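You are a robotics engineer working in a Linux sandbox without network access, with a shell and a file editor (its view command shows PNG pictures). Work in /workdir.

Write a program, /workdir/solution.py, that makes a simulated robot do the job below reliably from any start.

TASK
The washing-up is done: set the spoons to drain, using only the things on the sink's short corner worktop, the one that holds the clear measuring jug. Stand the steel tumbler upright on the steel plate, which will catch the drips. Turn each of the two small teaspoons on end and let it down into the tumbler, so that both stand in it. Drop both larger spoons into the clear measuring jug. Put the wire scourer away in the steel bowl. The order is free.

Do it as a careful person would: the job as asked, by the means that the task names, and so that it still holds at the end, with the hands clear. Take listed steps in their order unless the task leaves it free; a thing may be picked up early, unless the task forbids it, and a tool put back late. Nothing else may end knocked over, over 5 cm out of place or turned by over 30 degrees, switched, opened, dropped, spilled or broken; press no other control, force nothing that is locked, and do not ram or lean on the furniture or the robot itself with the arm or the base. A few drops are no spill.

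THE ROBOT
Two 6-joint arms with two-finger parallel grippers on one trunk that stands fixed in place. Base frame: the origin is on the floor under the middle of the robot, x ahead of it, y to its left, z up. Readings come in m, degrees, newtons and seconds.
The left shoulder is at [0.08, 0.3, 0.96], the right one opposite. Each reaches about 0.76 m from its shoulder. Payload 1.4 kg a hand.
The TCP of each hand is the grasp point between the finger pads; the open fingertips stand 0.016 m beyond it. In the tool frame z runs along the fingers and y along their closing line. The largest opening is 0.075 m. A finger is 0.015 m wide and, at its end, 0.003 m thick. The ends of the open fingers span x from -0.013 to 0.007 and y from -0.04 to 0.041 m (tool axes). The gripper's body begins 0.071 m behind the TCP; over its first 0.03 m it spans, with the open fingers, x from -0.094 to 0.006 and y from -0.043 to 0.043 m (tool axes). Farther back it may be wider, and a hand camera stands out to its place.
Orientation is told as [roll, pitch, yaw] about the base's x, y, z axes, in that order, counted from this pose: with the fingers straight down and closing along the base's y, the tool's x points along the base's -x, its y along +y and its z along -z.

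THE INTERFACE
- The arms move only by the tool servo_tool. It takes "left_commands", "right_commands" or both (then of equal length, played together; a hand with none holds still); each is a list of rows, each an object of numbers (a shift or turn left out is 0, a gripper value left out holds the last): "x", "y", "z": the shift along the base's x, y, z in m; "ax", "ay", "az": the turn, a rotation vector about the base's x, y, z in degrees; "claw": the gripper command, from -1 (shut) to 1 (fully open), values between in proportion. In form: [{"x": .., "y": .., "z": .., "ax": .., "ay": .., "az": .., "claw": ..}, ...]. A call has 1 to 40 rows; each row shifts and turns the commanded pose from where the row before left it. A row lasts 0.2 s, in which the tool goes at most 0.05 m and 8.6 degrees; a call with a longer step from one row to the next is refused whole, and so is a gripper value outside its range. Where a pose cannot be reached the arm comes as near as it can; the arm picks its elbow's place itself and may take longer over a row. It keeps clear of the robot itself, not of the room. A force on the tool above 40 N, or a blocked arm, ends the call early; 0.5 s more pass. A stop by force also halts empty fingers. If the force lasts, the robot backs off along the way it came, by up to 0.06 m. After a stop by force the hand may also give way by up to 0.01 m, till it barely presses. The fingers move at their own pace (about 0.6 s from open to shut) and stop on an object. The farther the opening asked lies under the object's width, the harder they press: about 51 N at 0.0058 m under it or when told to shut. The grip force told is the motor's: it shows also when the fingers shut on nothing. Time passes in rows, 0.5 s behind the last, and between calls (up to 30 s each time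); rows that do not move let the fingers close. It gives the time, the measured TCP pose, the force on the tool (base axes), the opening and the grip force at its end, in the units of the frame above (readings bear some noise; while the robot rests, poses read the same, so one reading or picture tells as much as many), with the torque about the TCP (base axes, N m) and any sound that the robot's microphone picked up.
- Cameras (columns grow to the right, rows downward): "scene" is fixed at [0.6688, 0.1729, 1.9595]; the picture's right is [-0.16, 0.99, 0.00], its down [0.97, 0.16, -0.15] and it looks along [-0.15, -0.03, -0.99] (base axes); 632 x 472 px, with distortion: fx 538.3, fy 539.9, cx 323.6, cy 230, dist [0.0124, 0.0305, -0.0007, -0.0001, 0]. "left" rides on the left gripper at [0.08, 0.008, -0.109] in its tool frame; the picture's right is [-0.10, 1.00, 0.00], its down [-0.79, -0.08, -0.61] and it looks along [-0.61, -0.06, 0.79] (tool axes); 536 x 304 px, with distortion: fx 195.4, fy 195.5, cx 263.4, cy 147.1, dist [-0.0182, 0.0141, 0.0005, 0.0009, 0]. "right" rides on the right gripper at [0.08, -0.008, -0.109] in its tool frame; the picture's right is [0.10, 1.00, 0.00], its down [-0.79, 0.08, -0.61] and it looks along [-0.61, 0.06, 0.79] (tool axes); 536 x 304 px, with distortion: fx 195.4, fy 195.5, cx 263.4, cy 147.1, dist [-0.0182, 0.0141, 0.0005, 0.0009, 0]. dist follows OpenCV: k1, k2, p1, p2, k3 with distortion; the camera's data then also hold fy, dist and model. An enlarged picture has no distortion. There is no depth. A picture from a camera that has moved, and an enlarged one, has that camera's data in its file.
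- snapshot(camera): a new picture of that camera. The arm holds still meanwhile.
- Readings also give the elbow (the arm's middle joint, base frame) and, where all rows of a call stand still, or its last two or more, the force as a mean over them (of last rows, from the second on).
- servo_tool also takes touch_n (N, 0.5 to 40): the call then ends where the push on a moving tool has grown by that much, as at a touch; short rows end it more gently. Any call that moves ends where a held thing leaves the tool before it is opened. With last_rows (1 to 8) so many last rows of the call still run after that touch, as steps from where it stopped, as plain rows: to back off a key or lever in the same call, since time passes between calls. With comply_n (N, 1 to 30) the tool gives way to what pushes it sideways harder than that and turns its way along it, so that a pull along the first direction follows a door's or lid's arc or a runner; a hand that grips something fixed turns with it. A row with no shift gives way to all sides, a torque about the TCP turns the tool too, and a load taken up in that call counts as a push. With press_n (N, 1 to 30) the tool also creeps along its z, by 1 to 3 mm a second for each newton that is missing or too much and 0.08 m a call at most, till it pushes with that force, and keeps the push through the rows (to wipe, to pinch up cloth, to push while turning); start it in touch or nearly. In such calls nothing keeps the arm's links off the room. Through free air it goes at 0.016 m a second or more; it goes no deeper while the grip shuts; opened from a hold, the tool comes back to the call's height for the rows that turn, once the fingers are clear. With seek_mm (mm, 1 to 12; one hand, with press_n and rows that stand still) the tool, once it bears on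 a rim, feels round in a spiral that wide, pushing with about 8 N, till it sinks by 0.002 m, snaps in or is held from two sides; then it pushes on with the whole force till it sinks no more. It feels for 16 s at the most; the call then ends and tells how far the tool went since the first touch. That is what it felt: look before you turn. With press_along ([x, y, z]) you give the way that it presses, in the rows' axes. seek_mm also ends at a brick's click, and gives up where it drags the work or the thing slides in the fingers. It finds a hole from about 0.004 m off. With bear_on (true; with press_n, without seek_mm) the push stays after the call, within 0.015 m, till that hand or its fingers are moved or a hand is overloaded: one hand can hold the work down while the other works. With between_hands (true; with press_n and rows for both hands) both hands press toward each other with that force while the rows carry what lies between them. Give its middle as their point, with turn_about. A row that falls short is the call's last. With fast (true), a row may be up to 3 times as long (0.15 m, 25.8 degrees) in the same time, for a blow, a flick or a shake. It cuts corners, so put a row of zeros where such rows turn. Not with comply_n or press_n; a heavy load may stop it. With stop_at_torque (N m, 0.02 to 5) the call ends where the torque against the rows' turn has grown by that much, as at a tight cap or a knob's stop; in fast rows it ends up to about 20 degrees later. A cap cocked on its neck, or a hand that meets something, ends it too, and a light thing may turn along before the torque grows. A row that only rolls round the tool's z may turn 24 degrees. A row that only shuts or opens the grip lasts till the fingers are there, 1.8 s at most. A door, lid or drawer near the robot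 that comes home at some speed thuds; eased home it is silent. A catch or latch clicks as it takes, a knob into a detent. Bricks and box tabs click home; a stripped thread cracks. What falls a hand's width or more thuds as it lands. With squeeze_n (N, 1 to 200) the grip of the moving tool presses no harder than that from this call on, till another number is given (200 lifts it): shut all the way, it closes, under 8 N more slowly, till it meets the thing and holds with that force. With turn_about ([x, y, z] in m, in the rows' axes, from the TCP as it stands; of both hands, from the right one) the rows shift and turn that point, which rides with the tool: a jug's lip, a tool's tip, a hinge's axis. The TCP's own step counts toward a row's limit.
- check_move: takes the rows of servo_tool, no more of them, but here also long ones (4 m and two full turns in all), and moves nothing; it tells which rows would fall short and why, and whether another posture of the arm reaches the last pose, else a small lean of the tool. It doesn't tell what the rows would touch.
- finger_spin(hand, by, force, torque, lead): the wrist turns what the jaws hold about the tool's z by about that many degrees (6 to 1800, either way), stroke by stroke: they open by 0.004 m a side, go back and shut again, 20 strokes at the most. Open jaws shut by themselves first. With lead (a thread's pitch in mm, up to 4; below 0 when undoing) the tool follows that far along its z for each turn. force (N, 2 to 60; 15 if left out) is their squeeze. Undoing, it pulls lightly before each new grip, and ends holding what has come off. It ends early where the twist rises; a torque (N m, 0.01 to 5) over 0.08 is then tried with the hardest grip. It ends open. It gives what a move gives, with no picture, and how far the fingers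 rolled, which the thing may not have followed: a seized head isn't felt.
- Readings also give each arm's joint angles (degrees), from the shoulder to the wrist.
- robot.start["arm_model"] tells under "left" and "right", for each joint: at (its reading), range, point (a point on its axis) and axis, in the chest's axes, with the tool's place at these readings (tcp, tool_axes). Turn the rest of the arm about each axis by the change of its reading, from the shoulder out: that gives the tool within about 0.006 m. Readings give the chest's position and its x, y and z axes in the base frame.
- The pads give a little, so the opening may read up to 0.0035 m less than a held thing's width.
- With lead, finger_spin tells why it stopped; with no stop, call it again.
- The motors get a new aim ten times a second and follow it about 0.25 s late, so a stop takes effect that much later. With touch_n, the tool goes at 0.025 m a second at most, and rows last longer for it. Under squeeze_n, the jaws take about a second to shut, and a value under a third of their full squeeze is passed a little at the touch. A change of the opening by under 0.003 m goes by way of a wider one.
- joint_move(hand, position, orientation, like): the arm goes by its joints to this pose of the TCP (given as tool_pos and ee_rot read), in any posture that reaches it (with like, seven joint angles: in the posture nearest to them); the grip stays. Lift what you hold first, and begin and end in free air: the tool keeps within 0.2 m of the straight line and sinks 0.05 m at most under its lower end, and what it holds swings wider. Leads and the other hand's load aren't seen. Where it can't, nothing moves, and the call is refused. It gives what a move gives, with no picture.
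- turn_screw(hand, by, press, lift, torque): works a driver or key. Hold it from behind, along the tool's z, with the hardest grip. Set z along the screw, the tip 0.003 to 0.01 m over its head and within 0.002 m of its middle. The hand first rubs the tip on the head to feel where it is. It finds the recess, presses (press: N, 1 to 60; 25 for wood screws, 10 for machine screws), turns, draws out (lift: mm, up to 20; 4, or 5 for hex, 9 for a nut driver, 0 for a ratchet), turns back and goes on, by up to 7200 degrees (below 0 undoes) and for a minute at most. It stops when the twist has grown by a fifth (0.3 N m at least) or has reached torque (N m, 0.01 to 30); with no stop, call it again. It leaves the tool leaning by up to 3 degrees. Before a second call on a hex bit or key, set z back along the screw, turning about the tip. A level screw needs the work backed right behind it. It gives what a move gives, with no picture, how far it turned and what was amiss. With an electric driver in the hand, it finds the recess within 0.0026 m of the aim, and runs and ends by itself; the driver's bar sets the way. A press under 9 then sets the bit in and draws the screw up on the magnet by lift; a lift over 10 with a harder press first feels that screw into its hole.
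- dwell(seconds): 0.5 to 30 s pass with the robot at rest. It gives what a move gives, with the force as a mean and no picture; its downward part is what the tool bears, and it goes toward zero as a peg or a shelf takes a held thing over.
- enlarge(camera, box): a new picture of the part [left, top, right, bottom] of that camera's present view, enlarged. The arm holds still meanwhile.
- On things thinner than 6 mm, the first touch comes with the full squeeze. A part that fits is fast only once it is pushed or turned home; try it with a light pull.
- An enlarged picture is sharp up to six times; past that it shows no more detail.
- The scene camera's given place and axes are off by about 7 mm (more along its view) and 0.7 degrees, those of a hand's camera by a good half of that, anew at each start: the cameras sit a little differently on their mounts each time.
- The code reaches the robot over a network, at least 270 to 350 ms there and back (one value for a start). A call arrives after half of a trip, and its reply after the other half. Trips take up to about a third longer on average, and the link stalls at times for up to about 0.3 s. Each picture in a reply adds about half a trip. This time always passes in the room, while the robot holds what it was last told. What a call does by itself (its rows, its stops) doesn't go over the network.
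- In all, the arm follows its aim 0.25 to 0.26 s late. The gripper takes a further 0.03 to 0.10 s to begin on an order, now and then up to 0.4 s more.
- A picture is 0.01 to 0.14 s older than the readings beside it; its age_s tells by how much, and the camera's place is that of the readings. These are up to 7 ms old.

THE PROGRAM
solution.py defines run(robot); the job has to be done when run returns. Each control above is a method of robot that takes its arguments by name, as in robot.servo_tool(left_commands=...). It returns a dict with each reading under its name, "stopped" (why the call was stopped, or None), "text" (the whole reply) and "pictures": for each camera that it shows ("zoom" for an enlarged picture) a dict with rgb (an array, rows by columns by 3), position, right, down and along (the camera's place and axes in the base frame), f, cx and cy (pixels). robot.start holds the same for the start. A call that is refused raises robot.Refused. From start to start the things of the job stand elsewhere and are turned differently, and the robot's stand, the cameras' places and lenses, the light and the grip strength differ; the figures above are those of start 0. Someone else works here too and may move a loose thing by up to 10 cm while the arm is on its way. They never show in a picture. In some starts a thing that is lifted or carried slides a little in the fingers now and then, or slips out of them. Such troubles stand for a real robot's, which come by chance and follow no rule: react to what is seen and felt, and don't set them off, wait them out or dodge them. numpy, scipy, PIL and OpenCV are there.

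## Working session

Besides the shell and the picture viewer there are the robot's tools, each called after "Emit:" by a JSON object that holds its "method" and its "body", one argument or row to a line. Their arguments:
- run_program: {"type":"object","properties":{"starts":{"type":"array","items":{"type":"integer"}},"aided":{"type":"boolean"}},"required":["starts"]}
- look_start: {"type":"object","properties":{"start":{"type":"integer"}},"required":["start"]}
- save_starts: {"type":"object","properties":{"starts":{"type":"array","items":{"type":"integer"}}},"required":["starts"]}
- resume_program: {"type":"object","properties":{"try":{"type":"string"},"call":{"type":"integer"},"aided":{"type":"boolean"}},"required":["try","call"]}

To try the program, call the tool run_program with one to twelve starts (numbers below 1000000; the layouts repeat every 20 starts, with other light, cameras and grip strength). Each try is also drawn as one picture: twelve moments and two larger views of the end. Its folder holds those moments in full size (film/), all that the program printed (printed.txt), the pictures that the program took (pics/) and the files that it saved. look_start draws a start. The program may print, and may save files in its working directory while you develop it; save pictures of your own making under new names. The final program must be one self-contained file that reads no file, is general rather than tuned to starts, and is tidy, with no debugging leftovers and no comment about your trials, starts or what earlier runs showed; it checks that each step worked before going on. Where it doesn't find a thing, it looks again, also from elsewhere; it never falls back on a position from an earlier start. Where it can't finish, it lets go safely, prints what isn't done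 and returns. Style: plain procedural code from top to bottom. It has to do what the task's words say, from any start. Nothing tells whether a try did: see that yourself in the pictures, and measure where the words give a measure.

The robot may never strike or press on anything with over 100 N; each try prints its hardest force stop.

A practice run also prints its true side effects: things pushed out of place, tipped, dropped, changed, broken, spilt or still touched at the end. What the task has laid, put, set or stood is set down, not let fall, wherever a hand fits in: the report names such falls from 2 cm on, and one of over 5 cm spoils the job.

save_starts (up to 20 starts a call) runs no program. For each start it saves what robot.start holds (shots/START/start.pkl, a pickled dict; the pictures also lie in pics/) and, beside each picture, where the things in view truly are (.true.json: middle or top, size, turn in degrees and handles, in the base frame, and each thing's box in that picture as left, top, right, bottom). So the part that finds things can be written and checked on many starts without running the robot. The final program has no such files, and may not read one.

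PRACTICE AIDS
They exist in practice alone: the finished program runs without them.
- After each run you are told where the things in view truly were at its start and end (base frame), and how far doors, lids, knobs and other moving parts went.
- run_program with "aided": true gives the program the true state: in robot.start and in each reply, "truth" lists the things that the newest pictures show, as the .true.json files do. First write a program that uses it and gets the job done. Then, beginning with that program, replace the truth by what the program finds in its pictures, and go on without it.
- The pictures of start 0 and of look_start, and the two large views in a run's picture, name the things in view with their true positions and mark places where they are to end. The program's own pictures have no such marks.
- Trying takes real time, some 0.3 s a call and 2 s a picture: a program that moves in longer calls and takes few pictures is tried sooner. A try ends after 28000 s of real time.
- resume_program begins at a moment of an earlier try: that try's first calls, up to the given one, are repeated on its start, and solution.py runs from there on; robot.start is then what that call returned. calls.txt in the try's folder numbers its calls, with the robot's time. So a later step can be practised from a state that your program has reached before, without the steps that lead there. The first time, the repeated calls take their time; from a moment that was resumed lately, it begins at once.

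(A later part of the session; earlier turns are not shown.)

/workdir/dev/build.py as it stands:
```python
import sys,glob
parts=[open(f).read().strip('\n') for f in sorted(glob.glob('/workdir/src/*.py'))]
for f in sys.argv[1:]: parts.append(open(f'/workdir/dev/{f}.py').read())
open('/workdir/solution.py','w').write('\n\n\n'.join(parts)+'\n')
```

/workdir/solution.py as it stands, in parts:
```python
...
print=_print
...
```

Emit:
{"method": "run_program", "body": {
  "starts": [120,121,122,123,124,125,126,127,128,129,159]
}}

```text
start 120: the program ran to its end; ended at 543 s after 263 calls; force stops 0; side effects: none; picture: runs/018_start120/film.png
truly, at the start (base frame, m): steel tumbler middle [0.545, 0.384, 0.866], turned -83.0 degrees; steel dinner plate middle [0.734, 0.397, 0.83], turned -172.0 degrees; teaspoon middle [0.445, 0.408, 0.827], turned 94.0 degrees; tumbler top [0.545, 0.384, 0.824], turned -83.0 degrees; teaspoon middle [0.449, 0.261, 0.827], turned -177.0 degrees; spoon middle [0.45, 0.198, 0.829], turned -8.0 degrees; measuring jug middle [0.691, 0.126, 0.892], turned 176.0 degrees; spoon middle [0.407, 0.055, 0.829], turned 173.0 degrees; steel scourer middle [0.36, -0.06, 0.837], turned -156.0 degrees; used steel bowl middle [0.694, -0.066, 0.845], turned 65.0 degrees; sink unit cupboard door middle [0.374, 0.218, 0.47], turned to 0.0 degrees (shut 0.0, open 94.0)
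truly, at the end (base frame, m): steel tumbler middle [0.737, 0.398, 0.87], turned -85.0 degrees; steel dinner plate middle [0.734, 0.397, 0.83], turned -172.0 degrees; teaspoon middle [0.753, 0.399, 0.891], turned -170.0 degrees; tumbler top [0.737, 0.398, 0.828], turned -85.0 degrees; teaspoon middle [0.747, 0.397, 0.89], turned -173.0 degrees; spoon middle [0.718, 0.134, 0.903], turned -14.0 degrees; measuring jug middle [0.692, 0.126, 0.892], turned 177.0 degrees; spoon middle [0.713, 0.116, 0.903], turned 165.0 degrees; steel scourer middle [0.704, -0.06, 0.845], turned -176.0 degrees; used steel bowl middle [0.691, -0.067, 0.845], turned 64.0 degrees
truly, parts that move: sink unit cupboard door turns from 0 (shut) to 94 (open) degrees: 0 at the start, 0 to 0 on the way, 0 at the end; tap spout turns from 0 (shut) to 60 (open) degrees: 0 at the start, 0 to 0 on the way, 0 at the end; tap lever turns from 0 (shut) to 40 (open) degrees: 0 at the start, 0 to 0 on the way, 0 at the end
The job is done.

start 121: the program ran to its end; ended at 532 s after 270 calls; force stops 0; side effects: none; picture: runs/018_start121/film.png
truly, at the start (base frame, m): steel tumbler middle [0.459, 0.498, 0.866], turned 44.0 degrees; steel dinner plate middle [0.74, 0.415, 0.83], turned 8.0 degrees; teaspoon middle [0.339, 0.461, 0.827], turned 130.0 degrees; tumbler top [0.459, 0.498, 0.824], turned 44.0 degrees; teaspoon middle [0.386, 0.357, 0.827], turned -8.0 degrees; spoon middle [0.411, 0.258, 0.829], turned -2.0 degrees; measuring jug middle [0.63, 0.173, 0.892], turned -175.0 degrees; spoon middle [0.387, 0.154, 0.829], turned 171.0 degrees; steel scourer middle [0.39, -0.011, 0.837], turned -66.0 degrees; used steel bowl middle [0.569, 0.0, 0.845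], turned 102.0 degrees; tap spout middle [0.747, -0.36, 1.092], turned to 0.0 degrees (shut 0.0, open 60.0); plug middle [0.819, -0.263, 0.836], turned -90.0 degrees; tap lever middle [0.825, -0.42, 0.892], turned to 0.0 degrees (shut 0.0, open 40.0)
truly, at the end (base frame, m): steel tumbler middle [0.744, 0.415, 0.87], turned -2.0 degrees; steel dinner plate middle [0.74, 0.415, 0.83], turned 8.0 degrees; teaspoon middle [0.754, 0.417, 0.891], turned -171.0 degrees; tumbler top [0.744, 0.415, 0.828], turned -2.0 degrees; teaspoon middle [0.764, 0.416, 0.894], turned 18.0 degrees; spoon middle [0.654, 0.172, 0.902], turned 6.0 degrees; measuring jug middle [0.63, 0.173, 0.892], turned -175.0 degrees; spoon middle [0.648, 0.173, 0.906], turned 156.0 degrees; steel scourer middle [0.578, -0.004, 0.841], turned -53.0 degrees; used steel bowl middle [0.569, 0.0, 0.845], turned 101.0 degrees
truly, parts that move: tap spout turns from 0 (shut) to 60 (open) degrees: 0 at the start, 0 to 0 on the way, 0 at the end; tap lever turns from 0 (shut) to 40 (open) degrees: 0 at the start, 0 to 0 on the way, 0 at the end
The job is done.

start 122: the program ran to its end; ended at 593 s after 310 calls; force stops 0; side effects: none; picture: runs/018_start122/film.png
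truly, at the start (base frame, m): steel tumbler middle [0.431, 0.386, 0.866], turned 33.0 degrees; steel dinner plate middle [0.65, 0.346, 0.83], turned 94.0 degrees; teaspoon middle [0.416, 0.306, 0.827], turned -2.0 degrees; teaspoon middle [0.452, 0.243, 0.827], turned 7.0 degrees; spoon middle [0.478, 0.18, 0.829], turned 0.0 degrees; measuring jug middle [0.79, 0.102, 0.892], turned 86.0 degrees; spoon middle [0.458, 0.017, 0.829], turned -99.0 degrees; steel scourer middle [0.369, -0.032, 0.837], turned 94.0 degrees; used steel bowl middle [0.586, -0.008, 0.845], turned -178.0 degrees; sink unit cupboard door middle [0.374, 0.218, 0.47], turned to 0.0 degrees (shut 0.0, open 94.0)
truly, at the end (base frame, m): steel tumbler middle [0.65, 0.345, 0.87], turned 23.0 degrees; steel dinner plate middle [0.65, 0.346, 0.83], turned 94.0 degrees; teaspoon middle [0.657, 0.344, 0.891], turned 1.0 degrees; teaspoon middle [0.669, 0.347, 0.895], turned 1.0 degrees; spoon middle [0.779, 0.089, 0.902], turned -177.0 degrees; measuring jug middle [0.79, 0.102, 0.892], turned 86.0 degrees; spoon middle [0.786, 0.098, 0.905], turned 166.0 degrees; steel scourer middle [0.595, -0.012, 0.841], turned 112.0 degrees; used steel bowl middle [0.586, -0.008, 0.845], turned -178.0 degrees
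truly, parts that move: sink unit cupboard door turns from 0 (shut) to 94 (open) degrees: 0 at the start, 0 to 0 on the way, 0 at the end
take: the scourer no longer shows where it was
The job is done.

start 123: the program ran to its end; ended at 524 s after 272 calls; force stops 0; side effects: none; picture: runs/018_start123/film.png
truly, at the start (base frame, m): steel tumbler middle [0.415, 0.553, 0.866], turned -120.0 degrees; steel dinner plate middle [0.783, 0.495, 0.83], turned -146.0 degrees; teaspoon middle [0.468, 0.394, 0.827], turned 166.0 degrees; teaspoon middle [0.45, 0.33, 0.827], turned 0.0 degrees; spoon middle [0.435, 0.273, 0.829], turned 179.0 degrees; measuring jug middle [0.773, 0.188, 0.892], turned 67.0 degrees; spoon middle [0.392, 0.176, 0.829], turned 158.0 degrees; steel scourer middle [0.415, 0.027, 0.837], turned 45.0 degrees; used steel bowl middle [0.589, 0.036, 0.845], turned -171.0 degrees; sink unit cupboard door middle [0.374, 0.318, 0.47], turned to 0.0 degrees (shut 0.0, open 94.0); tap spout middle [0.797, -0.31, 1.092], turned to 0.0 degrees (shut 0.0, open 60.0)
truly, at the end (base frame, m): steel tumbler middle [0.753, 0.486, 0.87], turned -175.0 degrees; steel dinner plate middle [0.783, 0.495, 0.83], turned -146.0 degrees; teaspoon middle [0.767, 0.491, 0.893], turned -162.0 degrees; tumbler top [0.753, 0.486, 0.828], turned -175.0 degrees; teaspoon middle [0.775, 0.487, 0.894], turned 33.0 degrees; spoon middle [0.79, 0.168, 0.91], turned 167.0 degrees; measuring jug middle [0.773, 0.188, 0.892], turned 67.0 degrees; spoon middle [0.776, 0.168, 0.905], turned 153.0 degrees; steel scourer middle [0.598, 0.032, 0.841], turned 57.0 degrees; used steel bowl middle [0.589, 0.036, 0.845], turned -171.0 degrees
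truly, parts that move: sink unit cupboard door turns from 0 (shut) to 94 (open) degrees: 0 at the start, 0 to 0 on the way, 0 at the end; tap spout turns from 0 (shut) to 60 (open) degrees: 0 at the start, 0 to 0 on the way, 0 at the end
The job is done.

start 124: the program ran to its end; ended at 608 s after 304 calls; force stops 0; side effects: none; picture: runs/018_start124/film.png
truly, at the start (base frame, m): steel tumbler middle [0.447, 0.447, 0.866], turned -175.0 degrees; steel dinner plate middle [0.78, 0.361, 0.83], turned -145.0 degrees; teaspoon middle [0.546, 0.384, 0.827], turned -96.0 degrees; tumbler top [0.447, 0.447, 0.824], turned -175.0 degrees; teaspoon middle [0.412, 0.306, 0.827], turned -158.0 degrees; spoon middle [0.49, 0.213, 0.829], turned 171.0 degrees; measuring jug middle [0.753, 0.135, 0.892], turned 6.0 degrees; spoon middle [0.471, 0.085, 0.829], turned 161.0 degrees; steel scourer middle [0.362, -0.064, 0.837], turned -40.0 degrees; used steel bowl middle [0.696, -0.063, 0.845], turned 172.0 degrees; sink unit cupboard door middle [0.374, 0.218, 0.47], turned to 0.0 degrees (shut 0.0, open 94.0)
truly, at the end (base frame, m): steel tumbler middle [0.765, 0.358, 0.87], turned 129.0 degrees; steel dinner plate middle [0.78, 0.361, 0.83], turned -145.0 degrees; teaspoon middle [0.783, 0.362, 0.895], turned -19.0 degrees; teaspoon middle [0.781, 0.349, 0.893], turned 165.0 degrees; spoon middle [0.761, 0.128, 0.91], turned 168.0 degrees; measuring jug middle [0.753, 0.135, 0.892], turned 6.0 degrees; spoon middle [0.745, 0.125, 0.904], turned 152.0 degrees; steel scourer middle [0.71, -0.054, 0.846], turned -54.0 degrees; used steel bowl middle [0.695, -0.062, 0.845], turned 173.0 degrees
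truly, parts that move: sink unit cupboard door turns from 0 (shut) to 94 (open) degrees: 0 at the start, 0 to 0 on the way, 0 at the end; tap spout turns from 0 (shut) to 60 (open) degrees: 0 at the start, 0 to 0 on the way, 0 at the end
The job is done.

start 125: the program ran to its end; ended at 525 s after 275 calls; force stops 0; side effects: none; picture: runs/018_start125/film.png
truly, at the start (base frame, m): steel tumbler middle [0.419, 0.483, 0.866], turned -106.0 degrees; steel dinner plate middle [0.608, 0.414, 0.83], turned 13.0 degrees; teaspoon middle [0.326, 0.418, 0.827], turned 72.0 degrees; tumbler top [0.419, 0.483, 0.824], turned -106.0 degrees; teaspoon middle [0.373, 0.288, 0.827], turned -5.0 degrees; spoon middle [0.47, 0.175, 0.829], turned -164.0 degrees; measuring jug middle [0.748, 0.197, 0.892], turned 12.0 degrees; spoon middle [0.368, 0.087, 0.829], turned 3.0 degrees; steel scourer middle [0.497, -0.048, 0.837], turned 75.0 degrees; used steel bowl middle [0.663, -0.017, 0.845], turned 35.0 degrees; tap spout middle [0.747, -0.36, 1.092], turned to 0.0 degrees (shut 0.0, open 60.0); tap lever middle [0.825, -0.42, 0.892], turned to 0.0 degrees (shut 0.0, open 40.0)
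truly, at the end (base frame, m): steel tumbler middle [0.612, 0.415, 0.87], turned -130.0 degrees; steel dinner plate middle [0.608, 0.414, 0.83], turned 13.0 degrees; teaspoon middle [0.627, 0.416, 0.894], turned -172.0 degrees; tumbler top [0.612, 0.415, 0.828], turned -130.0 degrees; teaspoon middle [0.633, 0.422, 0.893], turned -9.0 degrees; spoon middle [0.749, 0.188, 0.907], turned 169.0 degrees; measuring jug middle [0.748, 0.197, 0.892], turned 12.0 degrees; spoon middle [0.743, 0.206, 0.906], turned -20.0 degrees; steel scourer middle [0.674, -0.024, 0.844], turned 79.0 degrees; used steel bowl middle [0.662, -0.017, 0.845], turned 35.0 degrees
truly, parts that move: tap spout turns from 0 (shut) to 60 (open) degrees: 0 at the start, 0 to 0 on the way, 0 at the end; tap lever turns from 0 (shut) to 40 (open) degrees: 0 at the start, 0 to 0 on the way, 0 at the end
take: the scourer no longer shows where it was
The job is done.

start 126: the program ran to its end; ended at 743 s after 348 calls; force stops 0; side effects: none; picture: runs/018_start126/film.png
truly, at the start (base frame, m): steel tumbler middle [0.508, 0.461, 0.866], turned 15.0 degrees; steel dinner plate middle [0.783, 0.393, 0.83], turned 91.0 degrees; teaspoon middle [0.404, 0.411, 0.827], turned 86.0 degrees; tumbler top [0.508, 0.461, 0.824], turned 15.0 degrees; teaspoon middle [0.491, 0.304, 0.827], turned 61.0 degrees; spoon middle [0.478, 0.18, 0.829], turned 0.0 degrees; measuring jug middle [0.705, 0.14, 0.892], turned 0.0 degrees; spoon middle [0.432, 0.066, 0.829], turned 5.0 degrees; steel scourer middle [0.365, -0.119, 0.837], turned -23.0 degrees; used steel bowl middle [0.712, -0.063, 0.845], turned 20.0 degrees; sink unit cupboard door middle [0.374, 0.218, 0.47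], turned to 0.0 degrees (shut 0.0, open 94.0)
truly, at the end (base frame, m): steel tumbler middle [0.754, 0.391, 0.87], turned -58.0 degrees; steel dinner plate middle [0.783, 0.393, 0.83], turned 91.0 degrees; teaspoon middle [0.768, 0.393, 0.89], turned -176.0 degrees; tumbler top [0.754, 0.391, 0.828], turned -58.0 degrees; teaspoon middle [0.762, 0.386, 0.89], turned -4.0 degrees; spoon middle [0.694, 0.142, 0.905], turned -8.0 degrees; measuring jug middle [0.704, 0.14, 0.892], turned 0.0 degrees; spoon middle [0.698, 0.153, 0.907], turned -19.0 degrees; steel scourer middle [0.719, -0.057, 0.841], turned -35.0 degrees; used steel bowl middle [0.71, -0.062, 0.845], turned 22.0 degrees
truly, parts that move: sink unit cupboard door turns from 0 (shut) to 94 (open) degrees: 0 at the start, 0 to 0 on the way, 0 at the end; tap spout turns from 0 (shut) to 60 (open) degrees: 0 at the start, 0 to 0 on the way, 0 at the end
take: the tumbler no longer shows where it was
take: the teaspoon no longer shows where it was
take: the fingers did not close on the teaspoon as meant
The job is done.

start 127: the program ran to its end; ended at 535 s after 274 calls; force stops 0; side effects: none; picture: runs/018_start127/film.png
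truly, at the start (base frame, m): steel tumbler middle [0.346, 0.47, 0.866], turned 42.0 degrees; steel dinner plate middle [0.626, 0.425, 0.83], turned -2.0 degrees; teaspoon middle [0.346, 0.373, 0.827], turned -4.0 degrees; tumbler top [0.346, 0.47, 0.824], turned 42.0 degrees; teaspoon middle [0.4, 0.28, 0.827], turned 0.0 degrees; spoon middle [0.428, 0.23, 0.829], turned 0.0 degrees; measuring jug middle [0.797, 0.186, 0.892], turned 16.0 degrees; spoon middle [0.352, 0.119, 0.829], turned 36.0 degrees; steel scourer middle [0.397, -0.01, 0.837], turned 5.0 degrees; used steel bowl middle [0.629, 0.0, 0.845], turned -104.0 degrees; tap spout middle [0.747, -0.36, 1.092], turned to 0.0 degrees (shut 0.0, open 60.0); tap lever middle [0.825, -0.42, 0.892], turned to 0.0 degrees (shut 0.0, open 40.0)
truly, at the end (base frame, m): steel tumbler middle [0.626, 0.425, 0.87], turned 23.0 degrees; steel dinner plate middle [0.626, 0.425, 0.83], turned -2.0 degrees; teaspoon middle [0.632, 0.427, 0.891], turned 10.0 degrees; tumbler top [0.626, 0.425, 0.828], turned 23.0 degrees; teaspoon middle [0.644, 0.43, 0.895], turned 9.0 degrees; spoon middle [0.787, 0.181, 0.905], turned -20.0 degrees; measuring jug middle [0.797, 0.186, 0.892], turned 16.0 degrees; spoon middle [0.791, 0.196, 0.906], turned -14.0 degrees; steel scourer middle [0.645, -0.008, 0.847], turned 21.0 degrees; used steel bowl middle [0.629, 0.0, 0.845], turned -104.0 degrees
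truly, parts that move: tap spout turns from 0 (shut) to 60 (open) degrees: 0 at the start, 0 to 0 on the way, 0 at the end; tap lever turns from 0 (shut) to 40 (open) degrees: 0 at the start, 0 to 0 on the way, 0 at the end
take: the spoon no longer shows where it was
The job is done.

start 128: the program ran to its end; ended at 572 s after 262 calls; force stops 0; side effects: none; picture: runs/018_start128/film.png
truly, at the start (base frame, m): steel tumbler middle [0.363, 0.417, 0.866], turned 83.0 degrees; steel dinner plate middle [0.803, 0.389, 0.83], turned -40.0 degrees; teaspoon middle [0.503, 0.349, 0.827], turned 47.0 degrees; tumbler top [0.363, 0.417, 0.824], turned 83.0 degrees; teaspoon middle [0.45, 0.23, 0.827], turned 0.0 degrees; spoon middle [0.478, 0.18, 0.829], turned 0.0 degrees; measuring jug middle [0.705, 0.14, 0.892], turned 0.0 degrees; spoon middle [0.395, 0.071, 0.829], turned 169.0 degrees; steel scourer middle [0.389, -0.092, 0.837], turned -170.0 degrees; used steel bowl middle [0.709, -0.004, 0.845], turned -175.0 degrees; sink unit cupboard door middle [0.374, 0.218, 0.47], turned to 0.0 degrees (shut 0.0, open 94.0)
truly, at the end (base frame, m): steel tumbler middle [0.775, 0.383, 0.87], turned 38.0 degrees; steel dinner plate middle [0.803, 0.389, 0.83], turned -40.0 degrees; teaspoon middle [0.795, 0.388, 0.894], turned 3.0 degrees; tumbler top [0.775, 0.383, 0.828], turned 38.0 degrees; teaspoon middle [0.782, 0.384, 0.891], turned 9.0 degrees; spoon middle [0.695, 0.14, 0.904], turned -24.0 degrees; measuring jug middle [0.705, 0.14, 0.892], turned 0.0 degrees; spoon middle [0.689, 0.134, 0.909], turned -177.0 degrees; steel scourer middle [0.718, 0.002, 0.841], turned -179.0 degrees; used steel bowl middle [0.709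, -0.004, 0.845], turned -176.0 degrees
truly, parts that move: sink unit cupboard door turns from 0 (shut) to 94 (open) degrees: 0 at the start, 0 to 0 on the way, 0 at the end; tap spout turns from 0 (shut) to 60 (open) degrees: 0 at the start, 0 to 0 on the way, 0 at the end
The job is done.

start 129: the program ran to its end; ended at 557 s after 290 calls; force stops 0; side effects: none; picture: runs/018_start129/film.png
truly, at the start (base frame, m): steel tumbler middle [0.543, 0.43, 0.866], turned -169.0 degrees; steel dinner plate middle [0.773, 0.435, 0.83], turned 134.0 degrees; teaspoon middle [0.5, 0.36, 0.827], turned 0.0 degrees; tumbler top [0.543, 0.43, 0.824], turned -169.0 degrees; teaspoon middle [0.527, 0.295, 0.827], turned -165.0 degrees; spoon middle [0.528, 0.23, 0.829], turned 0.0 degrees; measuring jug middle [0.749, 0.207, 0.892], turned 177.0 degrees; spoon middle [0.484, 0.148, 0.829], turned -12.0 degrees; steel scourer middle [0.431, -0.034, 0.837], turned 152.0 degrees; used steel bowl middle [0.705, 0.007, 0.845], turned 83.0 degrees; sink unit cupboard door middle [0.424, 0.268, 0.47], turned to 0.0 degrees (shut 0.0, open 94.0)
truly, at the end (base frame, m): steel tumbler middle [0.761, 0.431, 0.87], turned -174.0 degrees; steel dinner plate middle [0.773, 0.435, 0.83], turned 134.0 degrees; teaspoon middle [0.782, 0.435, 0.893], turned 7.0 degrees; tumbler top [0.761, 0.431, 0.828], turned -174.0 degrees; teaspoon middle [0.774, 0.432, 0.892], turned -172.0 degrees; spoon middle [0.778, 0.22, 0.905], turned -22.0 degrees; measuring jug middle [0.749, 0.207, 0.892], turned 178.0 degrees; spoon middle [0.773, 0.21, 0.904], turned -28.0 degrees; steel scourer middle [0.72, 0.001, 0.846], turned 170.0 degrees; used steel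 bowl middle [0.705, 0.007, 0.845], turned 83.0 degrees
truly, parts that move: sink unit cupboard door turns from 0 (shut) to 94 (open) degrees: 0 at the start, 0 to 0 on the way, 0 at the end; tap spout turns from 0 (shut) to 60 (open) degrees: 0 at the start, 0 to 0 on the way, 0 at the end
The job is done.

start 159: the program ran to its end; ended at 605 s after 326 calls; force stops 0; side effects: none; picture: runs/018_start159/film.png
truly, at the start (base frame, m): steel tumbler middle [0.502, 0.507, 0.866], turned 87.0 degrees; steel dinner plate middle [0.737, 0.373, 0.83], turned 87.0 degrees; teaspoon middle [0.485, 0.405, 0.827], turned 166.0 degrees; tumbler top [0.502, 0.507, 0.824], turned 87.0 degrees; teaspoon middle [0.435, 0.286, 0.827], turned 6.0 degrees; spoon middle [0.478, 0.23, 0.829], turned 0.0 degrees; measuring jug middle [0.705, 0.19, 0.892], turned 0.0 degrees; spoon middle [0.487, 0.151, 0.829], turned 175.0 degrees; steel scourer middle [0.51, 0.049, 0.837], turned -99.0 degrees; used steel bowl middle [0.718, 0.025, 0.845], turned 61.0 degrees; sink unit cupboard door middle [0.374, 0.268, 0.47], turned to 0.0 degrees (shut 0.0, open 94.0)
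truly, at the end (base frame, m): steel tumbler middle [0.744, 0.373, 0.87], turned 12.0 degrees; steel dinner plate middle [0.737, 0.373, 0.83], turned 87.0 degrees; teaspoon middle [0.753, 0.376, 0.891], turned -174.0 degrees; tumbler top [0.744, 0.373, 0.828], turned 12.0 degrees; teaspoon middle [0.764, 0.374, 0.894], turned 5.0 degrees; spoon middle [0.7, 0.187, 0.907], turned -8.0 degrees; measuring jug middle [0.705, 0.19, 0.892], turned 0.0 degrees; spoon middle [0.698, 0.204, 0.906], turned -178.0 degrees; steel scourer middle [0.72, 0.027, 0.841], turned -88.0 degrees; used steel bowl middle [0.71, 0.03, 0.845], turned 61.0 degrees
truly, parts that move: sink unit cupboard door turns from 0 (shut) to 94 (open) degrees: 0 at the start, 0 to 0 on the way, 0 at the end; tap spout turns from 0 (shut) to 60 (open) degrees: 0 at the start, 0 to 0 on the way, 0 at the end
take: the tumbler no longer shows where it was
The job is done.
```

```bash
cd /workdir; grep -hE "^HOLD scourer|STOP|TEXT|Traceback" runs/018*/out.txt | cut -c1-150; for d in runs/018*; do echo -n "${d:5} "; grep -h LOWER $d/out.txt | sed -E 's/.*err (\[.*\]) gap (-?[0-9]+).*/\2/' | tr '\n' ' '; grep -h "^HOLD" $d/out.txt | awk '{printf "%s ", substr($2,1,3)} END{print ""}'; done
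```

```text
HOLD scourer right cost 1.0/5.5 beta 60 end -1 lever 0.027 width 0.0380  n151 t322.8
HOLD scourer left cost 0.0/1.5 beta 70 end -1 lever 0.027 width 0.0380  n31 t73.5
HOLD scourer left cost 0.0/1.8 beta 40 end -1 lever 0.026 width 0.0380  n37 t76.1
HOLD scourer left cost 1.0/2.9 beta 60 end -1 lever 0.027 width 0.0380  n55 t109.9
HOLD scourer left cost 0.0/1.5 beta 70 end -1 lever 0.027 width 0.0380  n31 t71.4
HOLD scourer right cost 1.0/5.9 beta 60 end -1 lever 0.027 width 0.0380  n182 t362.4
HOLD scourer left cost 0.0/5.1 beta 50 end -1 lever 0.027 width 0.0380  n106 t198.9
HOLD scourer left cost 0.0/5.1 beta 50 end -1 lever 0.027 width 0.0380  n159 t306.6
HOLD scourer right cost 1.0/7.2 beta 60 end -1 lever 0.027 width 0.0380  n231 t510.3
HOLD scourer left cost 0.0/2.6 beta 70 end -1 lever 0.027 width 0.0380  n31 t71.4
HOLD scourer right cost 1.0/9.5 beta 60 end -1 lever 0.027 width 0.0380  n150 t344.8
HOLD scourer left cost 0.0/6.4 beta 50 end -1 lever 0.027 width 0.0380  n161 t303.9
HOLD scourer left cost 0.0/9.6 beta 60 end -1 lever 0.027 width 0.0380  n192 t349.2
018_start120 6 10 14 10 14 37 tum tea tea sco spo spo 
018_start121 8 4 15 25 14 14 sco tum spo spo tea tea 
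018_start122 13 5 15 54 11 12 sco sco tum spo spo tea tea 
018_start123 7 5 23 25 15 14 sco tum spo spo tea tea 
018_start124 7 13 13 18 26 23 tum tea tea sco spo spo 
018_start125 5 15 13 12 26 16 tum tea sco tea sco spo spo 
018_start126 6 8 15 17 15 16 tum tum tea tea tea tea sco spo spo 
018_start127 11 3 14 17 13 14 sco tum spo spo spo tea tea 
018_start128 7 13 14 17 16 25 tum tea tea sco spo spo 
018_start129 3 14 15 18 17 15 tum tea tea sco spo spo 
018_start159 4 11 20 16 16 37 tum tum tea tea sco spo spo 
```

View /workdir/runs/018_start128/film.png

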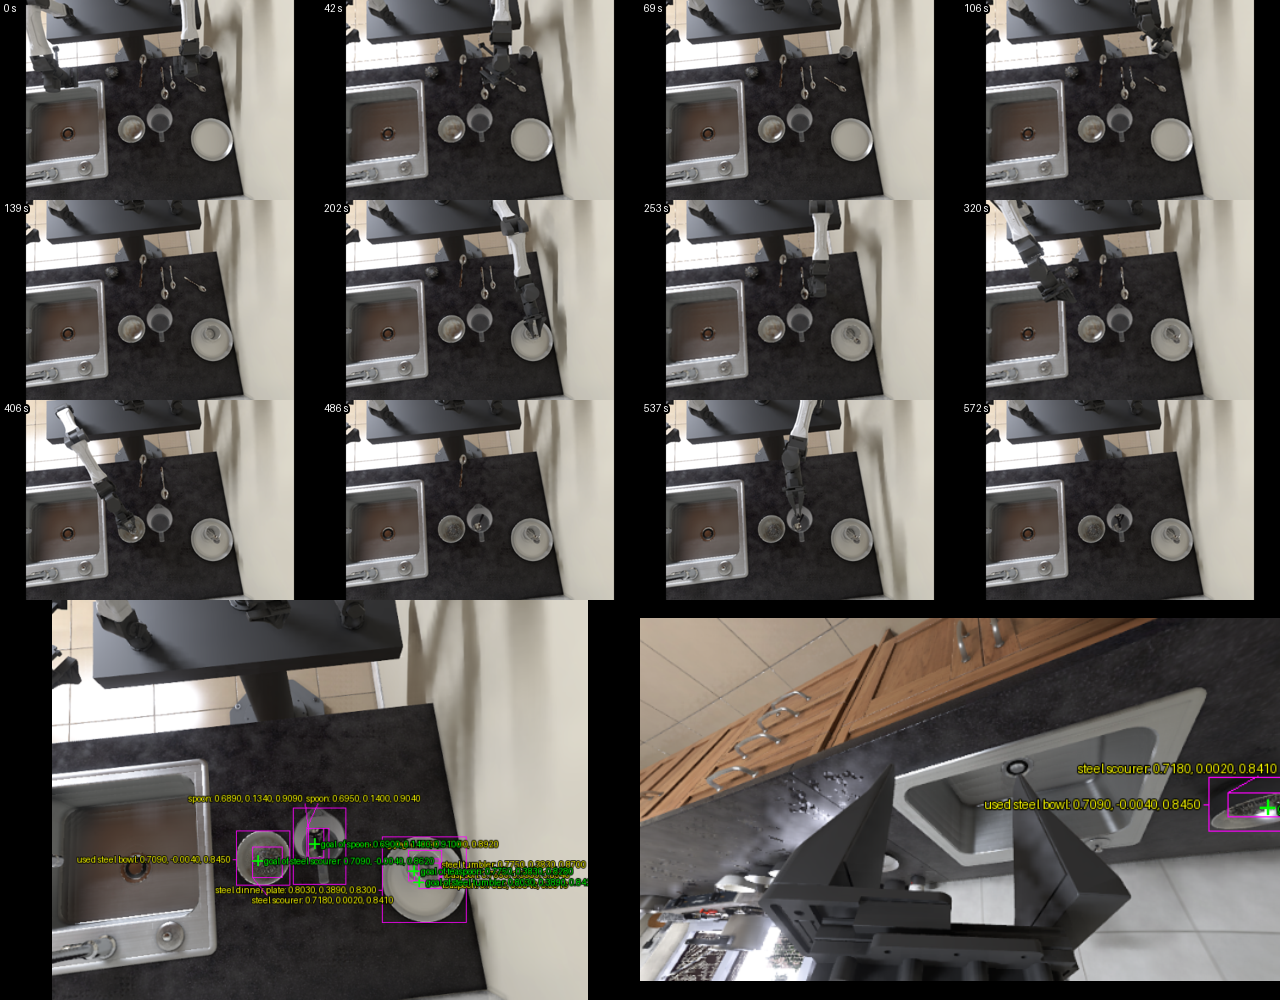

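```bash
cd /workdir; python3 dev/build.py; wc -l solution.py; python3 - <<'E'
import ast,re,collections
s=open('solution.py').read();t=ast.parse(s)
names=collections.Counter(n.id for n in ast.walk(t) if isinstance(n,ast.Name) and isinstance(n.ctx,ast.Load))
for n in t.body:
    if isinstance(n,ast.FunctionDef):
        if not names[n.name] and n.name!='run': print('unused function',n.name)
        st={x.id for x in ast.walk(n) if isinstance(x,ast.Name) and isinstance(x.ctx,ast.Store)}|{a.arg for a in n.args.args}
        ld={x.id for x in ast.walk(n) if isinstance(x,ast.Name) and isinstance(x.ctx,ast.Load)}
        if st-ld-{'_'}: print(n.name,'unused',st-ld-{'_'})
    elif isinstance(n,ast.Assign):
        for x in ast.walk(n.targets[0]):
            if isinstance(x,ast.Name) and not names[x.id]: print('unused const',x.id)
print(max(map(len,s.split('\n'))),sum(len(l)>125 for l in s.split('\n')))
print([w for w in ('truth','open(','pickle','aided','start 1','trial','debug','sleep') if w in s])
E
grep -n "trial\|print(" solution.py; grep -n "#" solution.py | grep -v -- "-----" | cut -c1-170
```

```text
1457 solution.py
130 5
['trial']
477:        trials = place + offsets * scale
478:        values = score(trials)
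479:        place = trials[np.argmax(values)]
1208:        print(f"{action.__name__}: {trouble}")
1453:        print(f"Not done: the {thing['kind']} has not been brought to the {TARGETS[thing['kind']]}.")
1455:        print(f"Not done: a {kind} could not be found.")
1457:        print("The job is done.")
17:# Lengths are in m and angles in radians. A pose is a pair (position, rotation matrix).
20:TOP = 0.82  # height of the worktop
22:# Round things: radius at the foot, radius at the rim, height, thickness of the floor.
30:# Spoons: length, and half width and height along it from the handle's end, as shares of the length.
123:# How far the true arm may differ from its readings: the joints' zeros, the wrist's sag, the tool's shift and
124:# turn, and the shift, turn and scale of the top view about its middle.
221:FAST, STEADY, SLOW = 0.04, 0.024, 0.008  # the longest step of a row
222:# The least by which each joint trails its aim when it turns forward and backward.
389:SPOON_BOWL = np.abs(np.arange(80) - 39.5) < 16  # the bowl's points in a spoon's outline
955:        for steps in (q[-1:], q[-3:-2], q):  # two steps rule out most moves
991:# Where a spoon may be gripped, as a share of its length, and which end then goes down (1 for the bowl).
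1112:    plumb = (short[:, None] > 0) & (kind not in LENGTHS)  # otherwise the entry is nearer to the middle
1195:# Poses as heading, distance from the shoulder, height, pitch and roll.
1290:# The stops on the way to a grasp: the distance left, the step, the tolerance along the tool's axes, and the
1291:# most corrections. There are few at the last stop, where the fingertips may touch the worktop.
1326:    thing["spoons"] = False  # the usual berth round spoons in a vessel can't be kept when the vessel is gripped
1412:# The tumbler is carried empty, and spoons that stand in the jug may bar the way to the bowl.
```

```bash
cd /workdir; sed -i 's/trials = place + offsets \* scale/places = place + offsets * scale/; s/values = score(trials)/values = score(places)/; s/place = trials\[np.argmax(values)\]/place = places[np.argmax(values)]/' src/30_view.py; python3 dev/build.py; grep -c trial solution.py; python3 -c "import solution; print(solution.run)"; rm -rf __pycache__; md5sum solution.py
```

```text
0
<function run at 0x7fb9492d6200>
5fbba4fef908570a4d08e444e9d9afe1  solution.py
```

Emit:
{"method": "run_program", "body": {
  "starts": [150,151,152,153,154,155,156,157,158,179]
}}

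```text
start 150: the program ran to its end; ended at 602 s after 304 calls; force stops 0; side effects: none; picture: runs/019_start150/film.png
truly, at the start (base frame, m): steel tumbler middle [0.383, 0.415, 0.866], turned 131.0 degrees; steel dinner plate middle [0.723, 0.389, 0.83], turned 66.0 degrees; teaspoon middle [0.498, 0.314, 0.827], turned 179.0 degrees; tumbler top [0.383, 0.415, 0.824], turned 131.0 degrees; teaspoon middle [0.45, 0.23, 0.827], turned 0.0 degrees; spoon middle [0.453, 0.152, 0.829], turned -7.0 degrees; measuring jug middle [0.773, 0.137, 0.892], turned -94.0 degrees; spoon middle [0.423, 0.039, 0.829], turned -178.0 degrees; steel scourer middle [0.367, -0.081, 0.837], turned 149.0 degrees; used steel bowl middle [0.654, -0.085, 0.845], turned -173.0 degrees; sink unit cupboard door middle [0.374, 0.218, 0.47], turned to 0.0 degrees (shut 0.0, open 94.0)
truly, at the end (base frame, m): steel tumbler middle [0.73, 0.392, 0.87], turned 120.0 degrees; steel dinner plate middle [0.723, 0.389, 0.83], turned 66.0 degrees; teaspoon middle [0.742, 0.394, 0.892], turned -172.0 degrees; teaspoon middle [0.751, 0.393, 0.893], turned 11.0 degrees; spoon middle [0.779, 0.154, 0.905], turned -14.0 degrees; measuring jug middle [0.773, 0.137, 0.892], turned -94.0 degrees; spoon middle [0.775, 0.142, 0.908], turned 179.0 degrees; steel scourer middle [0.669, -0.079, 0.846], turned 135.0 degrees; used steel bowl middle [0.654, -0.085, 0.845], turned -173.0 degrees
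truly, parts that move: sink unit cupboard door turns from 0 (shut) to 94 (open) degrees: 0 at the start, 0 to 0 on the way, 0 at the end; tap spout turns from 0 (shut) to 60 (open) degrees: 0 at the start, 0 to 0 on the way, 0 at the end; tap lever turns from 0 (shut) to 40 (open) degrees: 0 at the start, 0 to 0 on the way, 0 at the end
The job is done.

start 151: the program ran to its end; ended at 608 s after 310 calls; force stops 0; side effects: none; picture: runs/019_start151/film.png
truly, at the start (base frame, m): steel tumbler middle [0.506, 0.458, 0.866], turned -57.0 degrees; steel dinner plate middle [0.735, 0.412, 0.83], turned 20.0 degrees; teaspoon middle [0.45, 0.36, 0.827], turned 0.0 degrees; tumbler top [0.506, 0.458, 0.824], turned -57.0 degrees; teaspoon middle [0.469, 0.297, 0.827], turned 11.0 degrees; spoon middle [0.458, 0.196, 0.829], turned 159.0 degrees; measuring jug middle [0.699, 0.19, 0.892], turned 5.0 degrees; spoon middle [0.4, 0.076, 0.829], turned -179.0 degrees; steel scourer middle [0.477, -0.043, 0.837], turned -47.0 degrees; used steel bowl middle [0.696, 0.0, 0.845], turned -41.0 degrees; sink unit cupboard door middle [0.374, 0.268, 0.47], turned to 0.0 degrees (shut 0.0, open 94.0)
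truly, at the end (base frame, m): steel tumbler middle [0.741, 0.411, 0.87], turned -67.0 degrees; steel dinner plate middle [0.735, 0.412, 0.83], turned 20.0 degrees; teaspoon middle [0.748, 0.413, 0.891], turned -6.0 degrees; tumbler top [0.741, 0.411, 0.828], turned -67.0 degrees; teaspoon middle [0.759, 0.417, 0.895], turned -4.0 degrees; spoon middle [0.709, 0.182, 0.91], turned 168.0 degrees; measuring jug middle [0.699, 0.19, 0.892], turned 5.0 degrees; spoon middle [0.703, 0.191, 0.908], turned -173.0 degrees; steel scourer middle [0.709, -0.011, 0.846], turned -36.0 degrees; used steel bowl middle [0.695, -0.001, 0.845], turned -43.0 degrees
truly, parts that move: sink unit cupboard door turns from 0 (shut) to 94 (open) degrees: 0 at the start, 0 to 0 on the way, 0 at the end; tap spout turns from 0 (shut) to 60 (open) degrees: 0 at the start, 0 to 0 on the way, 0 at the end
put: the left arm stopped: stopped in row 1 (left hand): the held thing left the tool; the commanded pose is now the measured one
The job is done.

start 152: the program ran to its end; ended at 527 s after 284 calls; force stops 0; side effects: none; picture: runs/019_start152/film.png
truly, at the start (base frame, m): steel tumbler middle [0.493, 0.417, 0.866], turned -177.0 degrees; steel dinner plate middle [0.682, 0.424, 0.83], turned -82.0 degrees; teaspoon middle [0.425, 0.34, 0.827], turned -172.0 degrees; teaspoon middle [0.4, 0.28, 0.827], turned 0.0 degrees; spoon middle [0.428, 0.23, 0.829], turned 0.0 degrees; measuring jug middle [0.773, 0.178, 0.892], turned -160.0 degrees; spoon middle [0.375, 0.092, 0.829], turned 138.0 degrees; steel scourer middle [0.432, -0.035, 0.837], turned -90.0 degrees; used steel bowl middle [0.586, 0.122, 0.845], turned -92.0 degrees; plug middle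 [0.819, -0.207, 0.836], turned -90.0 degrees
truly, at the end (base frame, m): steel tumbler middle [0.686, 0.424, 0.87], turned 179.0 degrees; steel dinner plate middle [0.682, 0.424, 0.83], turned -82.0 degrees; teaspoon middle [0.699, 0.428, 0.892], turned -170.0 degrees; teaspoon middle [0.707, 0.425, 0.894], turned 25.0 degrees; spoon middle [0.796, 0.19, 0.905], turned -21.0 degrees; measuring jug middle [0.773, 0.178, 0.892], turned -160.0 degrees; spoon middle [0.79, 0.174, 0.907], turned 164.0 degrees; steel scourer middle [0.593, 0.119, 0.841], turned -69.0 degrees; used steel bowl middle [0.586, 0.122, 0.845], turned -92.0 degrees
The job is done.

start 153: the program ran to its end; ended at 541 s after 264 calls; force stops 0; side effects: none; picture: runs/019_start153/film.png
truly, at the start (base frame, m): steel tumbler middle [0.478, 0.547, 0.866], turned -46.0 degrees; steel dinner plate middle [0.657, 0.544, 0.83], turned 88.0 degrees; teaspoon middle [0.325, 0.565, 0.827], turned -163.0 degrees; tumbler top [0.478, 0.547, 0.824], turned -46.0 degrees; teaspoon middle [0.376, 0.376, 0.827], turned -13.0 degrees; spoon middle [0.501, 0.296, 0.829], turned 170.0 degrees; measuring jug middle [0.781, 0.28, 0.892], turned -34.0 degrees; spoon middle [0.361, 0.164, 0.829], turned 165.0 degrees; steel scourer middle [0.418, 0.04, 0.837], turned -94.0 degrees; used steel bowl middle [0.566, 0.15, 0.845], turned -63.0 degrees; tap spout middle [0.747, -0.26, 1.092], turned to 0.0 degrees (shut 0.0, open 60.0); tap lever middle [0.825, -0.32, 0.892], turned to 0.0 degrees (shut 0.0, open 40.0)
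truly, at the end (base frame, m): steel tumbler middle [0.658, 0.542, 0.87], turned -54.0 degrees; steel dinner plate middle [0.657, 0.544, 0.83], turned 88.0 degrees; teaspoon middle [0.668, 0.551, 0.891], turned -135.0 degrees; teaspoon middle [0.678, 0.551, 0.893], turned 16.0 degrees; spoon middle [0.791, 0.288, 0.909], turned 179.0 degrees; measuring jug middle [0.781, 0.28, 0.892], turned -34.0 degrees; spoon middle [0.778, 0.285, 0.904], turned 165.0 degrees; steel scourer middle [0.564, 0.15, 0.841], turned -74.0 degrees; used steel bowl middle [0.566, 0.15, 0.845], turned -63.0 degrees
truly, parts that move: tap spout turns from 0 (shut) to 60 (open) degrees: 0 at the start, 0 to 0 on the way, 0 at the end; tap lever turns from 0 (shut) to 40 (open) degrees: 0 at the start, 0 to 0 on the way, 0 at the end
The job is done.

start 154: the program ran to its end; ended at 560 s after 268 calls; force stops 0; side effects: none; picture: runs/019_start154/film.png
truly, at the start (base frame, m): steel tumbler middle [0.396, 0.511, 0.866], turned 48.0 degrees; steel dinner plate middle [0.786, 0.432, 0.83], turned 69.0 degrees; teaspoon middle [0.357, 0.382, 0.827], turned -157.0 degrees; tumbler top [0.396, 0.511, 0.824], turned 48.0 degrees; teaspoon middle [0.376, 0.301, 0.827], turned 5.0 degrees; spoon middle [0.428, 0.23, 0.829], turned 0.0 degrees; measuring jug middle [0.693, 0.161, 0.892], turned 2.0 degrees; spoon middle [0.406, 0.157, 0.829], turned -178.0 degrees; steel scourer middle [0.446, 0.047, 0.837], turned -166.0 degrees; used steel bowl middle [0.621, -0.008, 0.845], turned -17.0 degrees; tap spout middle [0.747, -0.36, 1.092], turned to 0.0 degrees (shut 0.0, open 60.0); plug middle [0.819, -0.273, 0.836], turned -90.0 degrees; tap lever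 middle [0.825, -0.42, 0.892], turned to 0.0 degrees (shut 0.0, open 40.0)
truly, at the end (base frame, m): steel tumbler middle [0.752, 0.424, 0.87], turned -32.0 degrees; steel dinner plate middle [0.786, 0.432, 0.83], turned 69.0 degrees; teaspoon middle [0.766, 0.427, 0.89], turned -173.0 degrees; tumbler top [0.752, 0.425, 0.828], turned -32.0 degrees; teaspoon middle [0.76, 0.419, 0.891], turned -2.0 degrees; spoon middle [0.689, 0.173, 0.907], turned -35.0 degrees; measuring jug middle [0.693, 0.161, 0.892], turned 2.0 degrees; spoon middle [0.692, 0.154, 0.906], turned 166.0 degrees; steel scourer middle [0.629, -0.013, 0.841], turned -167.0 degrees; used steel bowl middle [0.621, -0.008, 0.845], turned -17.0 degrees
truly, parts that move: tap spout turns from 0 (shut) to 60 (open) degrees: 0 at the start, 0 to 0 on the way, 0 at the end; tap lever turns from 0 (shut) to 40 (open) degrees: 0 at the start, 0 to 0 on the way, 0 at the end
The job is done.

start 155: the program ran to its end; ended at 543 s after 266 calls; force stops 0; side effects: none; picture: runs/019_start155/film.png
truly, at the start (base frame, m): steel tumbler middle [0.405, 0.538, 0.866], turned 126.0 degrees; steel dinner plate middle [0.734, 0.476, 0.83], turned 100.0 degrees; teaspoon middle [0.259, 0.475, 0.827], turned -61.0 degrees; tumbler top [0.405, 0.538, 0.824], turned 126.0 degrees; teaspoon middle [0.35, 0.33, 0.827], turned 0.0 degrees; spoon middle [0.378, 0.28, 0.829], turned 0.0 degrees; measuring jug middle [0.58, 0.251, 0.892], turned -171.0 degrees; spoon middle [0.32, 0.162, 0.829], turned 12.0 degrees; steel scourer middle [0.335, 0.032, 0.837], turned 27.0 degrees; used steel bowl middle [0.549, 0.074, 0.845], turned -115.0 degrees; tap spout middle [0.697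, -0.31, 1.092], turned to 0.0 degrees (shut 0.0, open 60.0); tap lever middle [0.775, -0.37, 0.892], turned to 0.0 degrees (shut 0.0, open 40.0); plug middle [0.769, -0.165, 0.836], turned -90.0 degrees
truly, at the end (base frame, m): steel tumbler middle [0.732, 0.478, 0.87], turned 108.0 degrees; steel dinner plate middle [0.734, 0.476, 0.83], turned 101.0 degrees; teaspoon middle [0.749, 0.484, 0.895], turned 1.0 degrees; tumbler top [0.732, 0.478, 0.828], turned 108.0 degrees; teaspoon middle [0.739, 0.478, 0.891], turned 19.0 degrees; spoon middle [0.599, 0.248, 0.904], turned -22.0 degrees; measuring jug middle [0.581, 0.25, 0.892], turned -169.0 degrees; spoon middle [0.605, 0.256, 0.902], turned 8.0 degrees; steel scourer middle [0.548, 0.075, 0.841], turned 49.0 degrees; used steel bowl middle [0.549, 0.074, 0.845], turned -115.0 degrees
truly, parts that move: tap spout turns from 0 (shut) to 60 (open) degrees: 0 at the start, 0 to 0 on the way, 0 at the end; tap lever turns from 0 (shut) to 40 (open) degrees: 0 at the start, 0 to 0 on the way, 0 at the end
The job is done.

start 156: the program ran to its end; ended at 611 s after 312 calls; force stops 0; side effects: none; picture: runs/019_start156/film.png
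truly, at the start (base frame, m): steel tumbler middle [0.472, 0.446, 0.866], turned 0.0 degrees; steel dinner plate middle [0.669, 0.375, 0.83], turned -95.0 degrees; teaspoon middle [0.39, 0.352, 0.827], turned -85.0 degrees; tumbler top [0.472, 0.446, 0.824], turned 0.0 degrees; teaspoon middle [0.45, 0.23, 0.827], turned 0.0 degrees; spoon middle [0.466, 0.159, 0.829], turned -13.0 degrees; measuring jug middle [0.706, 0.107, 0.892], turned -147.0 degrees; spoon middle [0.434, 0.063, 0.829], turned -3.0 degrees; steel scourer middle [0.517, -0.036, 0.837], turned 72.0 degrees; used steel bowl middle [0.692, -0.081, 0.845], turned 171.0 degrees; sink unit cupboard door middle [0.374, 0.218, 0.47], turned to 0.0 degrees (shut 0.0, open 94.0)
truly, at the end (base frame, m): steel tumbler middle [0.67, 0.374, 0.87], turned -52.0 degrees; steel dinner plate middle [0.669, 0.375, 0.83], turned -95.0 degrees; teaspoon middle [0.687, 0.373, 0.896], turned 11.0 degrees; tumbler top [0.67, 0.374, 0.828], turned -52.0 degrees; teaspoon middle [0.688, 0.38, 0.895], turned -7.0 degrees; spoon middle [0.728, 0.125, 0.907], turned -33.0 degrees; measuring jug middle [0.706, 0.107, 0.892], turned -147.0 degrees; spoon middle [0.722, 0.113, 0.904], turned -17.0 degrees; steel scourer middle [0.701, -0.075, 0.843], turned 63.0 degrees; used steel bowl middle [0.692, -0.081, 0.845], turned 171.0 degrees
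truly, parts that move: sink unit cupboard door turns from 0 (shut) to 94 (open) degrees: 0 at the start, 0 to 0 on the way, 0 at the end
The job is done.

start 157: the program ran to its end; ended at 700 s after 320 calls; force stops 0; side effects: none; picture: runs/019_start157/film.png
truly, at the start (base frame, m): steel tumbler middle [0.505, 0.391, 0.866], turned -177.0 degrees; steel dinner plate middle [0.784, 0.38, 0.83], turned 151.0 degrees; teaspoon middle [0.4, 0.416, 0.827], turned -118.0 degrees; tumbler top [0.505, 0.391, 0.824], turned -177.0 degrees; teaspoon middle [0.472, 0.248, 0.827], turned -177.0 degrees; spoon middle [0.478, 0.18, 0.829], turned 0.0 degrees; measuring jug middle [0.768, 0.123, 0.892], turned -178.0 degrees; spoon middle [0.416, 0.096, 0.829], turned -169.0 degrees; steel scourer middle [0.491, -0.053, 0.837], turned 117.0 degrees; used steel bowl middle [0.634, -0.062, 0.845], turned -6.0 degrees; sink unit cupboard door middle [0.374, 0.218, 0.47], turned to 0.0 degrees (shut 0.0, open 94.0)
truly, at the end (base frame, m): steel tumbler middle [0.757, 0.375, 0.87], turned 159.0 degrees; steel dinner plate middle [0.784, 0.38, 0.83], turned 151.0 degrees; teaspoon middle [0.772, 0.376, 0.892], turned -173.0 degrees; tumbler top [0.757, 0.375, 0.828], turned 159.0 degrees; teaspoon middle [0.776, 0.376, 0.893], turned -172.0 degrees; spoon middle [0.747, 0.143, 0.916], turned 153.0 degrees; measuring jug middle [0.768, 0.123, 0.892], turned -178.0 degrees; spoon middle [0.796, 0.102, 0.91], turned 144.0 degrees; steel scourer middle [0.642, -0.056, 0.841], turned 106.0 degrees; used steel bowl middle [0.634, -0.062, 0.845], turned -6.0 degrees
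truly, parts that move: sink unit cupboard door turns from 0 (shut) to 94 (open) degrees: 0 at the start, 0 to 0 on the way, 0 at the end; tap spout turns from 0 (shut) to 60 (open) degrees: 0 at the start, 0 to 0 on the way, 0 at the end
take: the scourer no longer shows where it was
The job is done.

start 158: the program ran to its end; ended at 636 s after 293 calls; force stops 0; side effects: none; picture: runs/019_start158/film.png
truly, at the start (base frame, m): steel tumbler middle [0.491, 0.43, 0.866], turned -171.0 degrees; steel dinner plate middle [0.721, 0.387, 0.83], turned -145.0 degrees; teaspoon middle [0.462, 0.314, 0.827], turned -159.0 degrees; tumbler top [0.491, 0.43, 0.824], turned -171.0 degrees; teaspoon middle [0.45, 0.23, 0.827], turned 0.0 degrees; spoon middle [0.478, 0.18, 0.829], turned 0.0 degrees; measuring jug middle [0.805, 0.123, 0.892], turned -111.0 degrees; spoon middle [0.42, 0.004, 0.829], turned 1.0 degrees; steel scourer middle [0.445, -0.088, 0.837], turned 56.0 degrees; used steel bowl middle [0.617, -0.05, 0.845], turned -116.0 degrees; sink unit cupboard door middle [0.374, 0.218, 0.47], turned to 0.0 degrees (shut 0.0, open 94.0)
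truly, at the end (base frame, m): steel tumbler middle [0.724, 0.388, 0.87], turned 169.0 degrees; steel dinner plate middle [0.721, 0.387, 0.83], turned -145.0 degrees; teaspoon middle [0.734, 0.389, 0.891], turned -172.0 degrees; tumbler top [0.724, 0.388, 0.828], turned 169.0 degrees; teaspoon middle [0.744, 0.391, 0.894], turned 9.0 degrees; spoon middle [0.802, 0.14, 0.902], turned 171.0 degrees; measuring jug middle [0.805, 0.123, 0.892], turned -111.0 degrees; spoon middle [0.804, 0.129, 0.904], turned 172.0 degrees; steel scourer middle [0.625, -0.045, 0.841], turned 53.0 degrees; used steel bowl middle [0.617, -0.05, 0.845], turned -116.0 degrees
truly, parts that move: sink unit cupboard door turns from 0 (shut) to 94 (open) degrees: 0 at the start, 0 to 0 on the way, 0 at the end; tap spout turns from 0 (shut) to 60 (open) degrees: 0 at the start, 0 to 0 on the way, 0 at the end
The job is done.

start 179: the program ran to its end; ended at 554 s after 290 calls; force stops 0; side effects: none; picture: runs/019_start179/film.png
truly, at the start (base frame, m): steel tumbler middle [0.502, 0.507, 0.866], turned 87.0 degrees; steel dinner plate middle [0.737, 0.373, 0.83], turned 87.0 degrees; teaspoon middle [0.485, 0.405, 0.827], turned 166.0 degrees; tumbler top [0.502, 0.507, 0.824], turned 87.0 degrees; teaspoon middle [0.435, 0.286, 0.827], turned 6.0 degrees; spoon middle [0.478, 0.23, 0.829], turned 0.0 degrees; measuring jug middle [0.705, 0.19, 0.892], turned 0.0 degrees; spoon middle [0.487, 0.151, 0.829], turned 175.0 degrees; steel scourer middle [0.51, 0.049, 0.837], turned -99.0 degrees; used steel bowl middle [0.718, 0.025, 0.845], turned 61.0 degrees; sink unit cupboard door middle [0.374, 0.268, 0.47], turned to 0.0 degrees (shut 0.0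, open 94.0)
truly, at the end (base frame, m): steel tumbler middle [0.744, 0.372, 0.87], turned 9.0 degrees; steel dinner plate middle [0.737, 0.373, 0.83], turned 87.0 degrees; teaspoon middle [0.757, 0.379, 0.891], turned -175.0 degrees; tumbler top [0.744, 0.372, 0.828], turned 9.0 degrees; teaspoon middle [0.764, 0.371, 0.894], turned -8.0 degrees; spoon middle [0.695, 0.191, 0.905], turned -25.0 degrees; measuring jug middle [0.704, 0.19, 0.892], turned 0.0 degrees; spoon middle [0.69, 0.191, 0.908], turned -169.0 degrees; steel scourer middle [0.727, 0.022, 0.841], turned -92.0 degrees; used steel bowl middle [0.718, 0.026, 0.845], turned 62.0 degrees
truly, parts that move: sink unit cupboard door turns from 0 (shut) to 94 (open) degrees: 0 at the start, 0 to 0 on the way, 0 at the end; tap spout turns from 0 (shut) to 60 (open) degrees: 0 at the start, 0 to 0 on the way, 0 at the end
The job is done.
```

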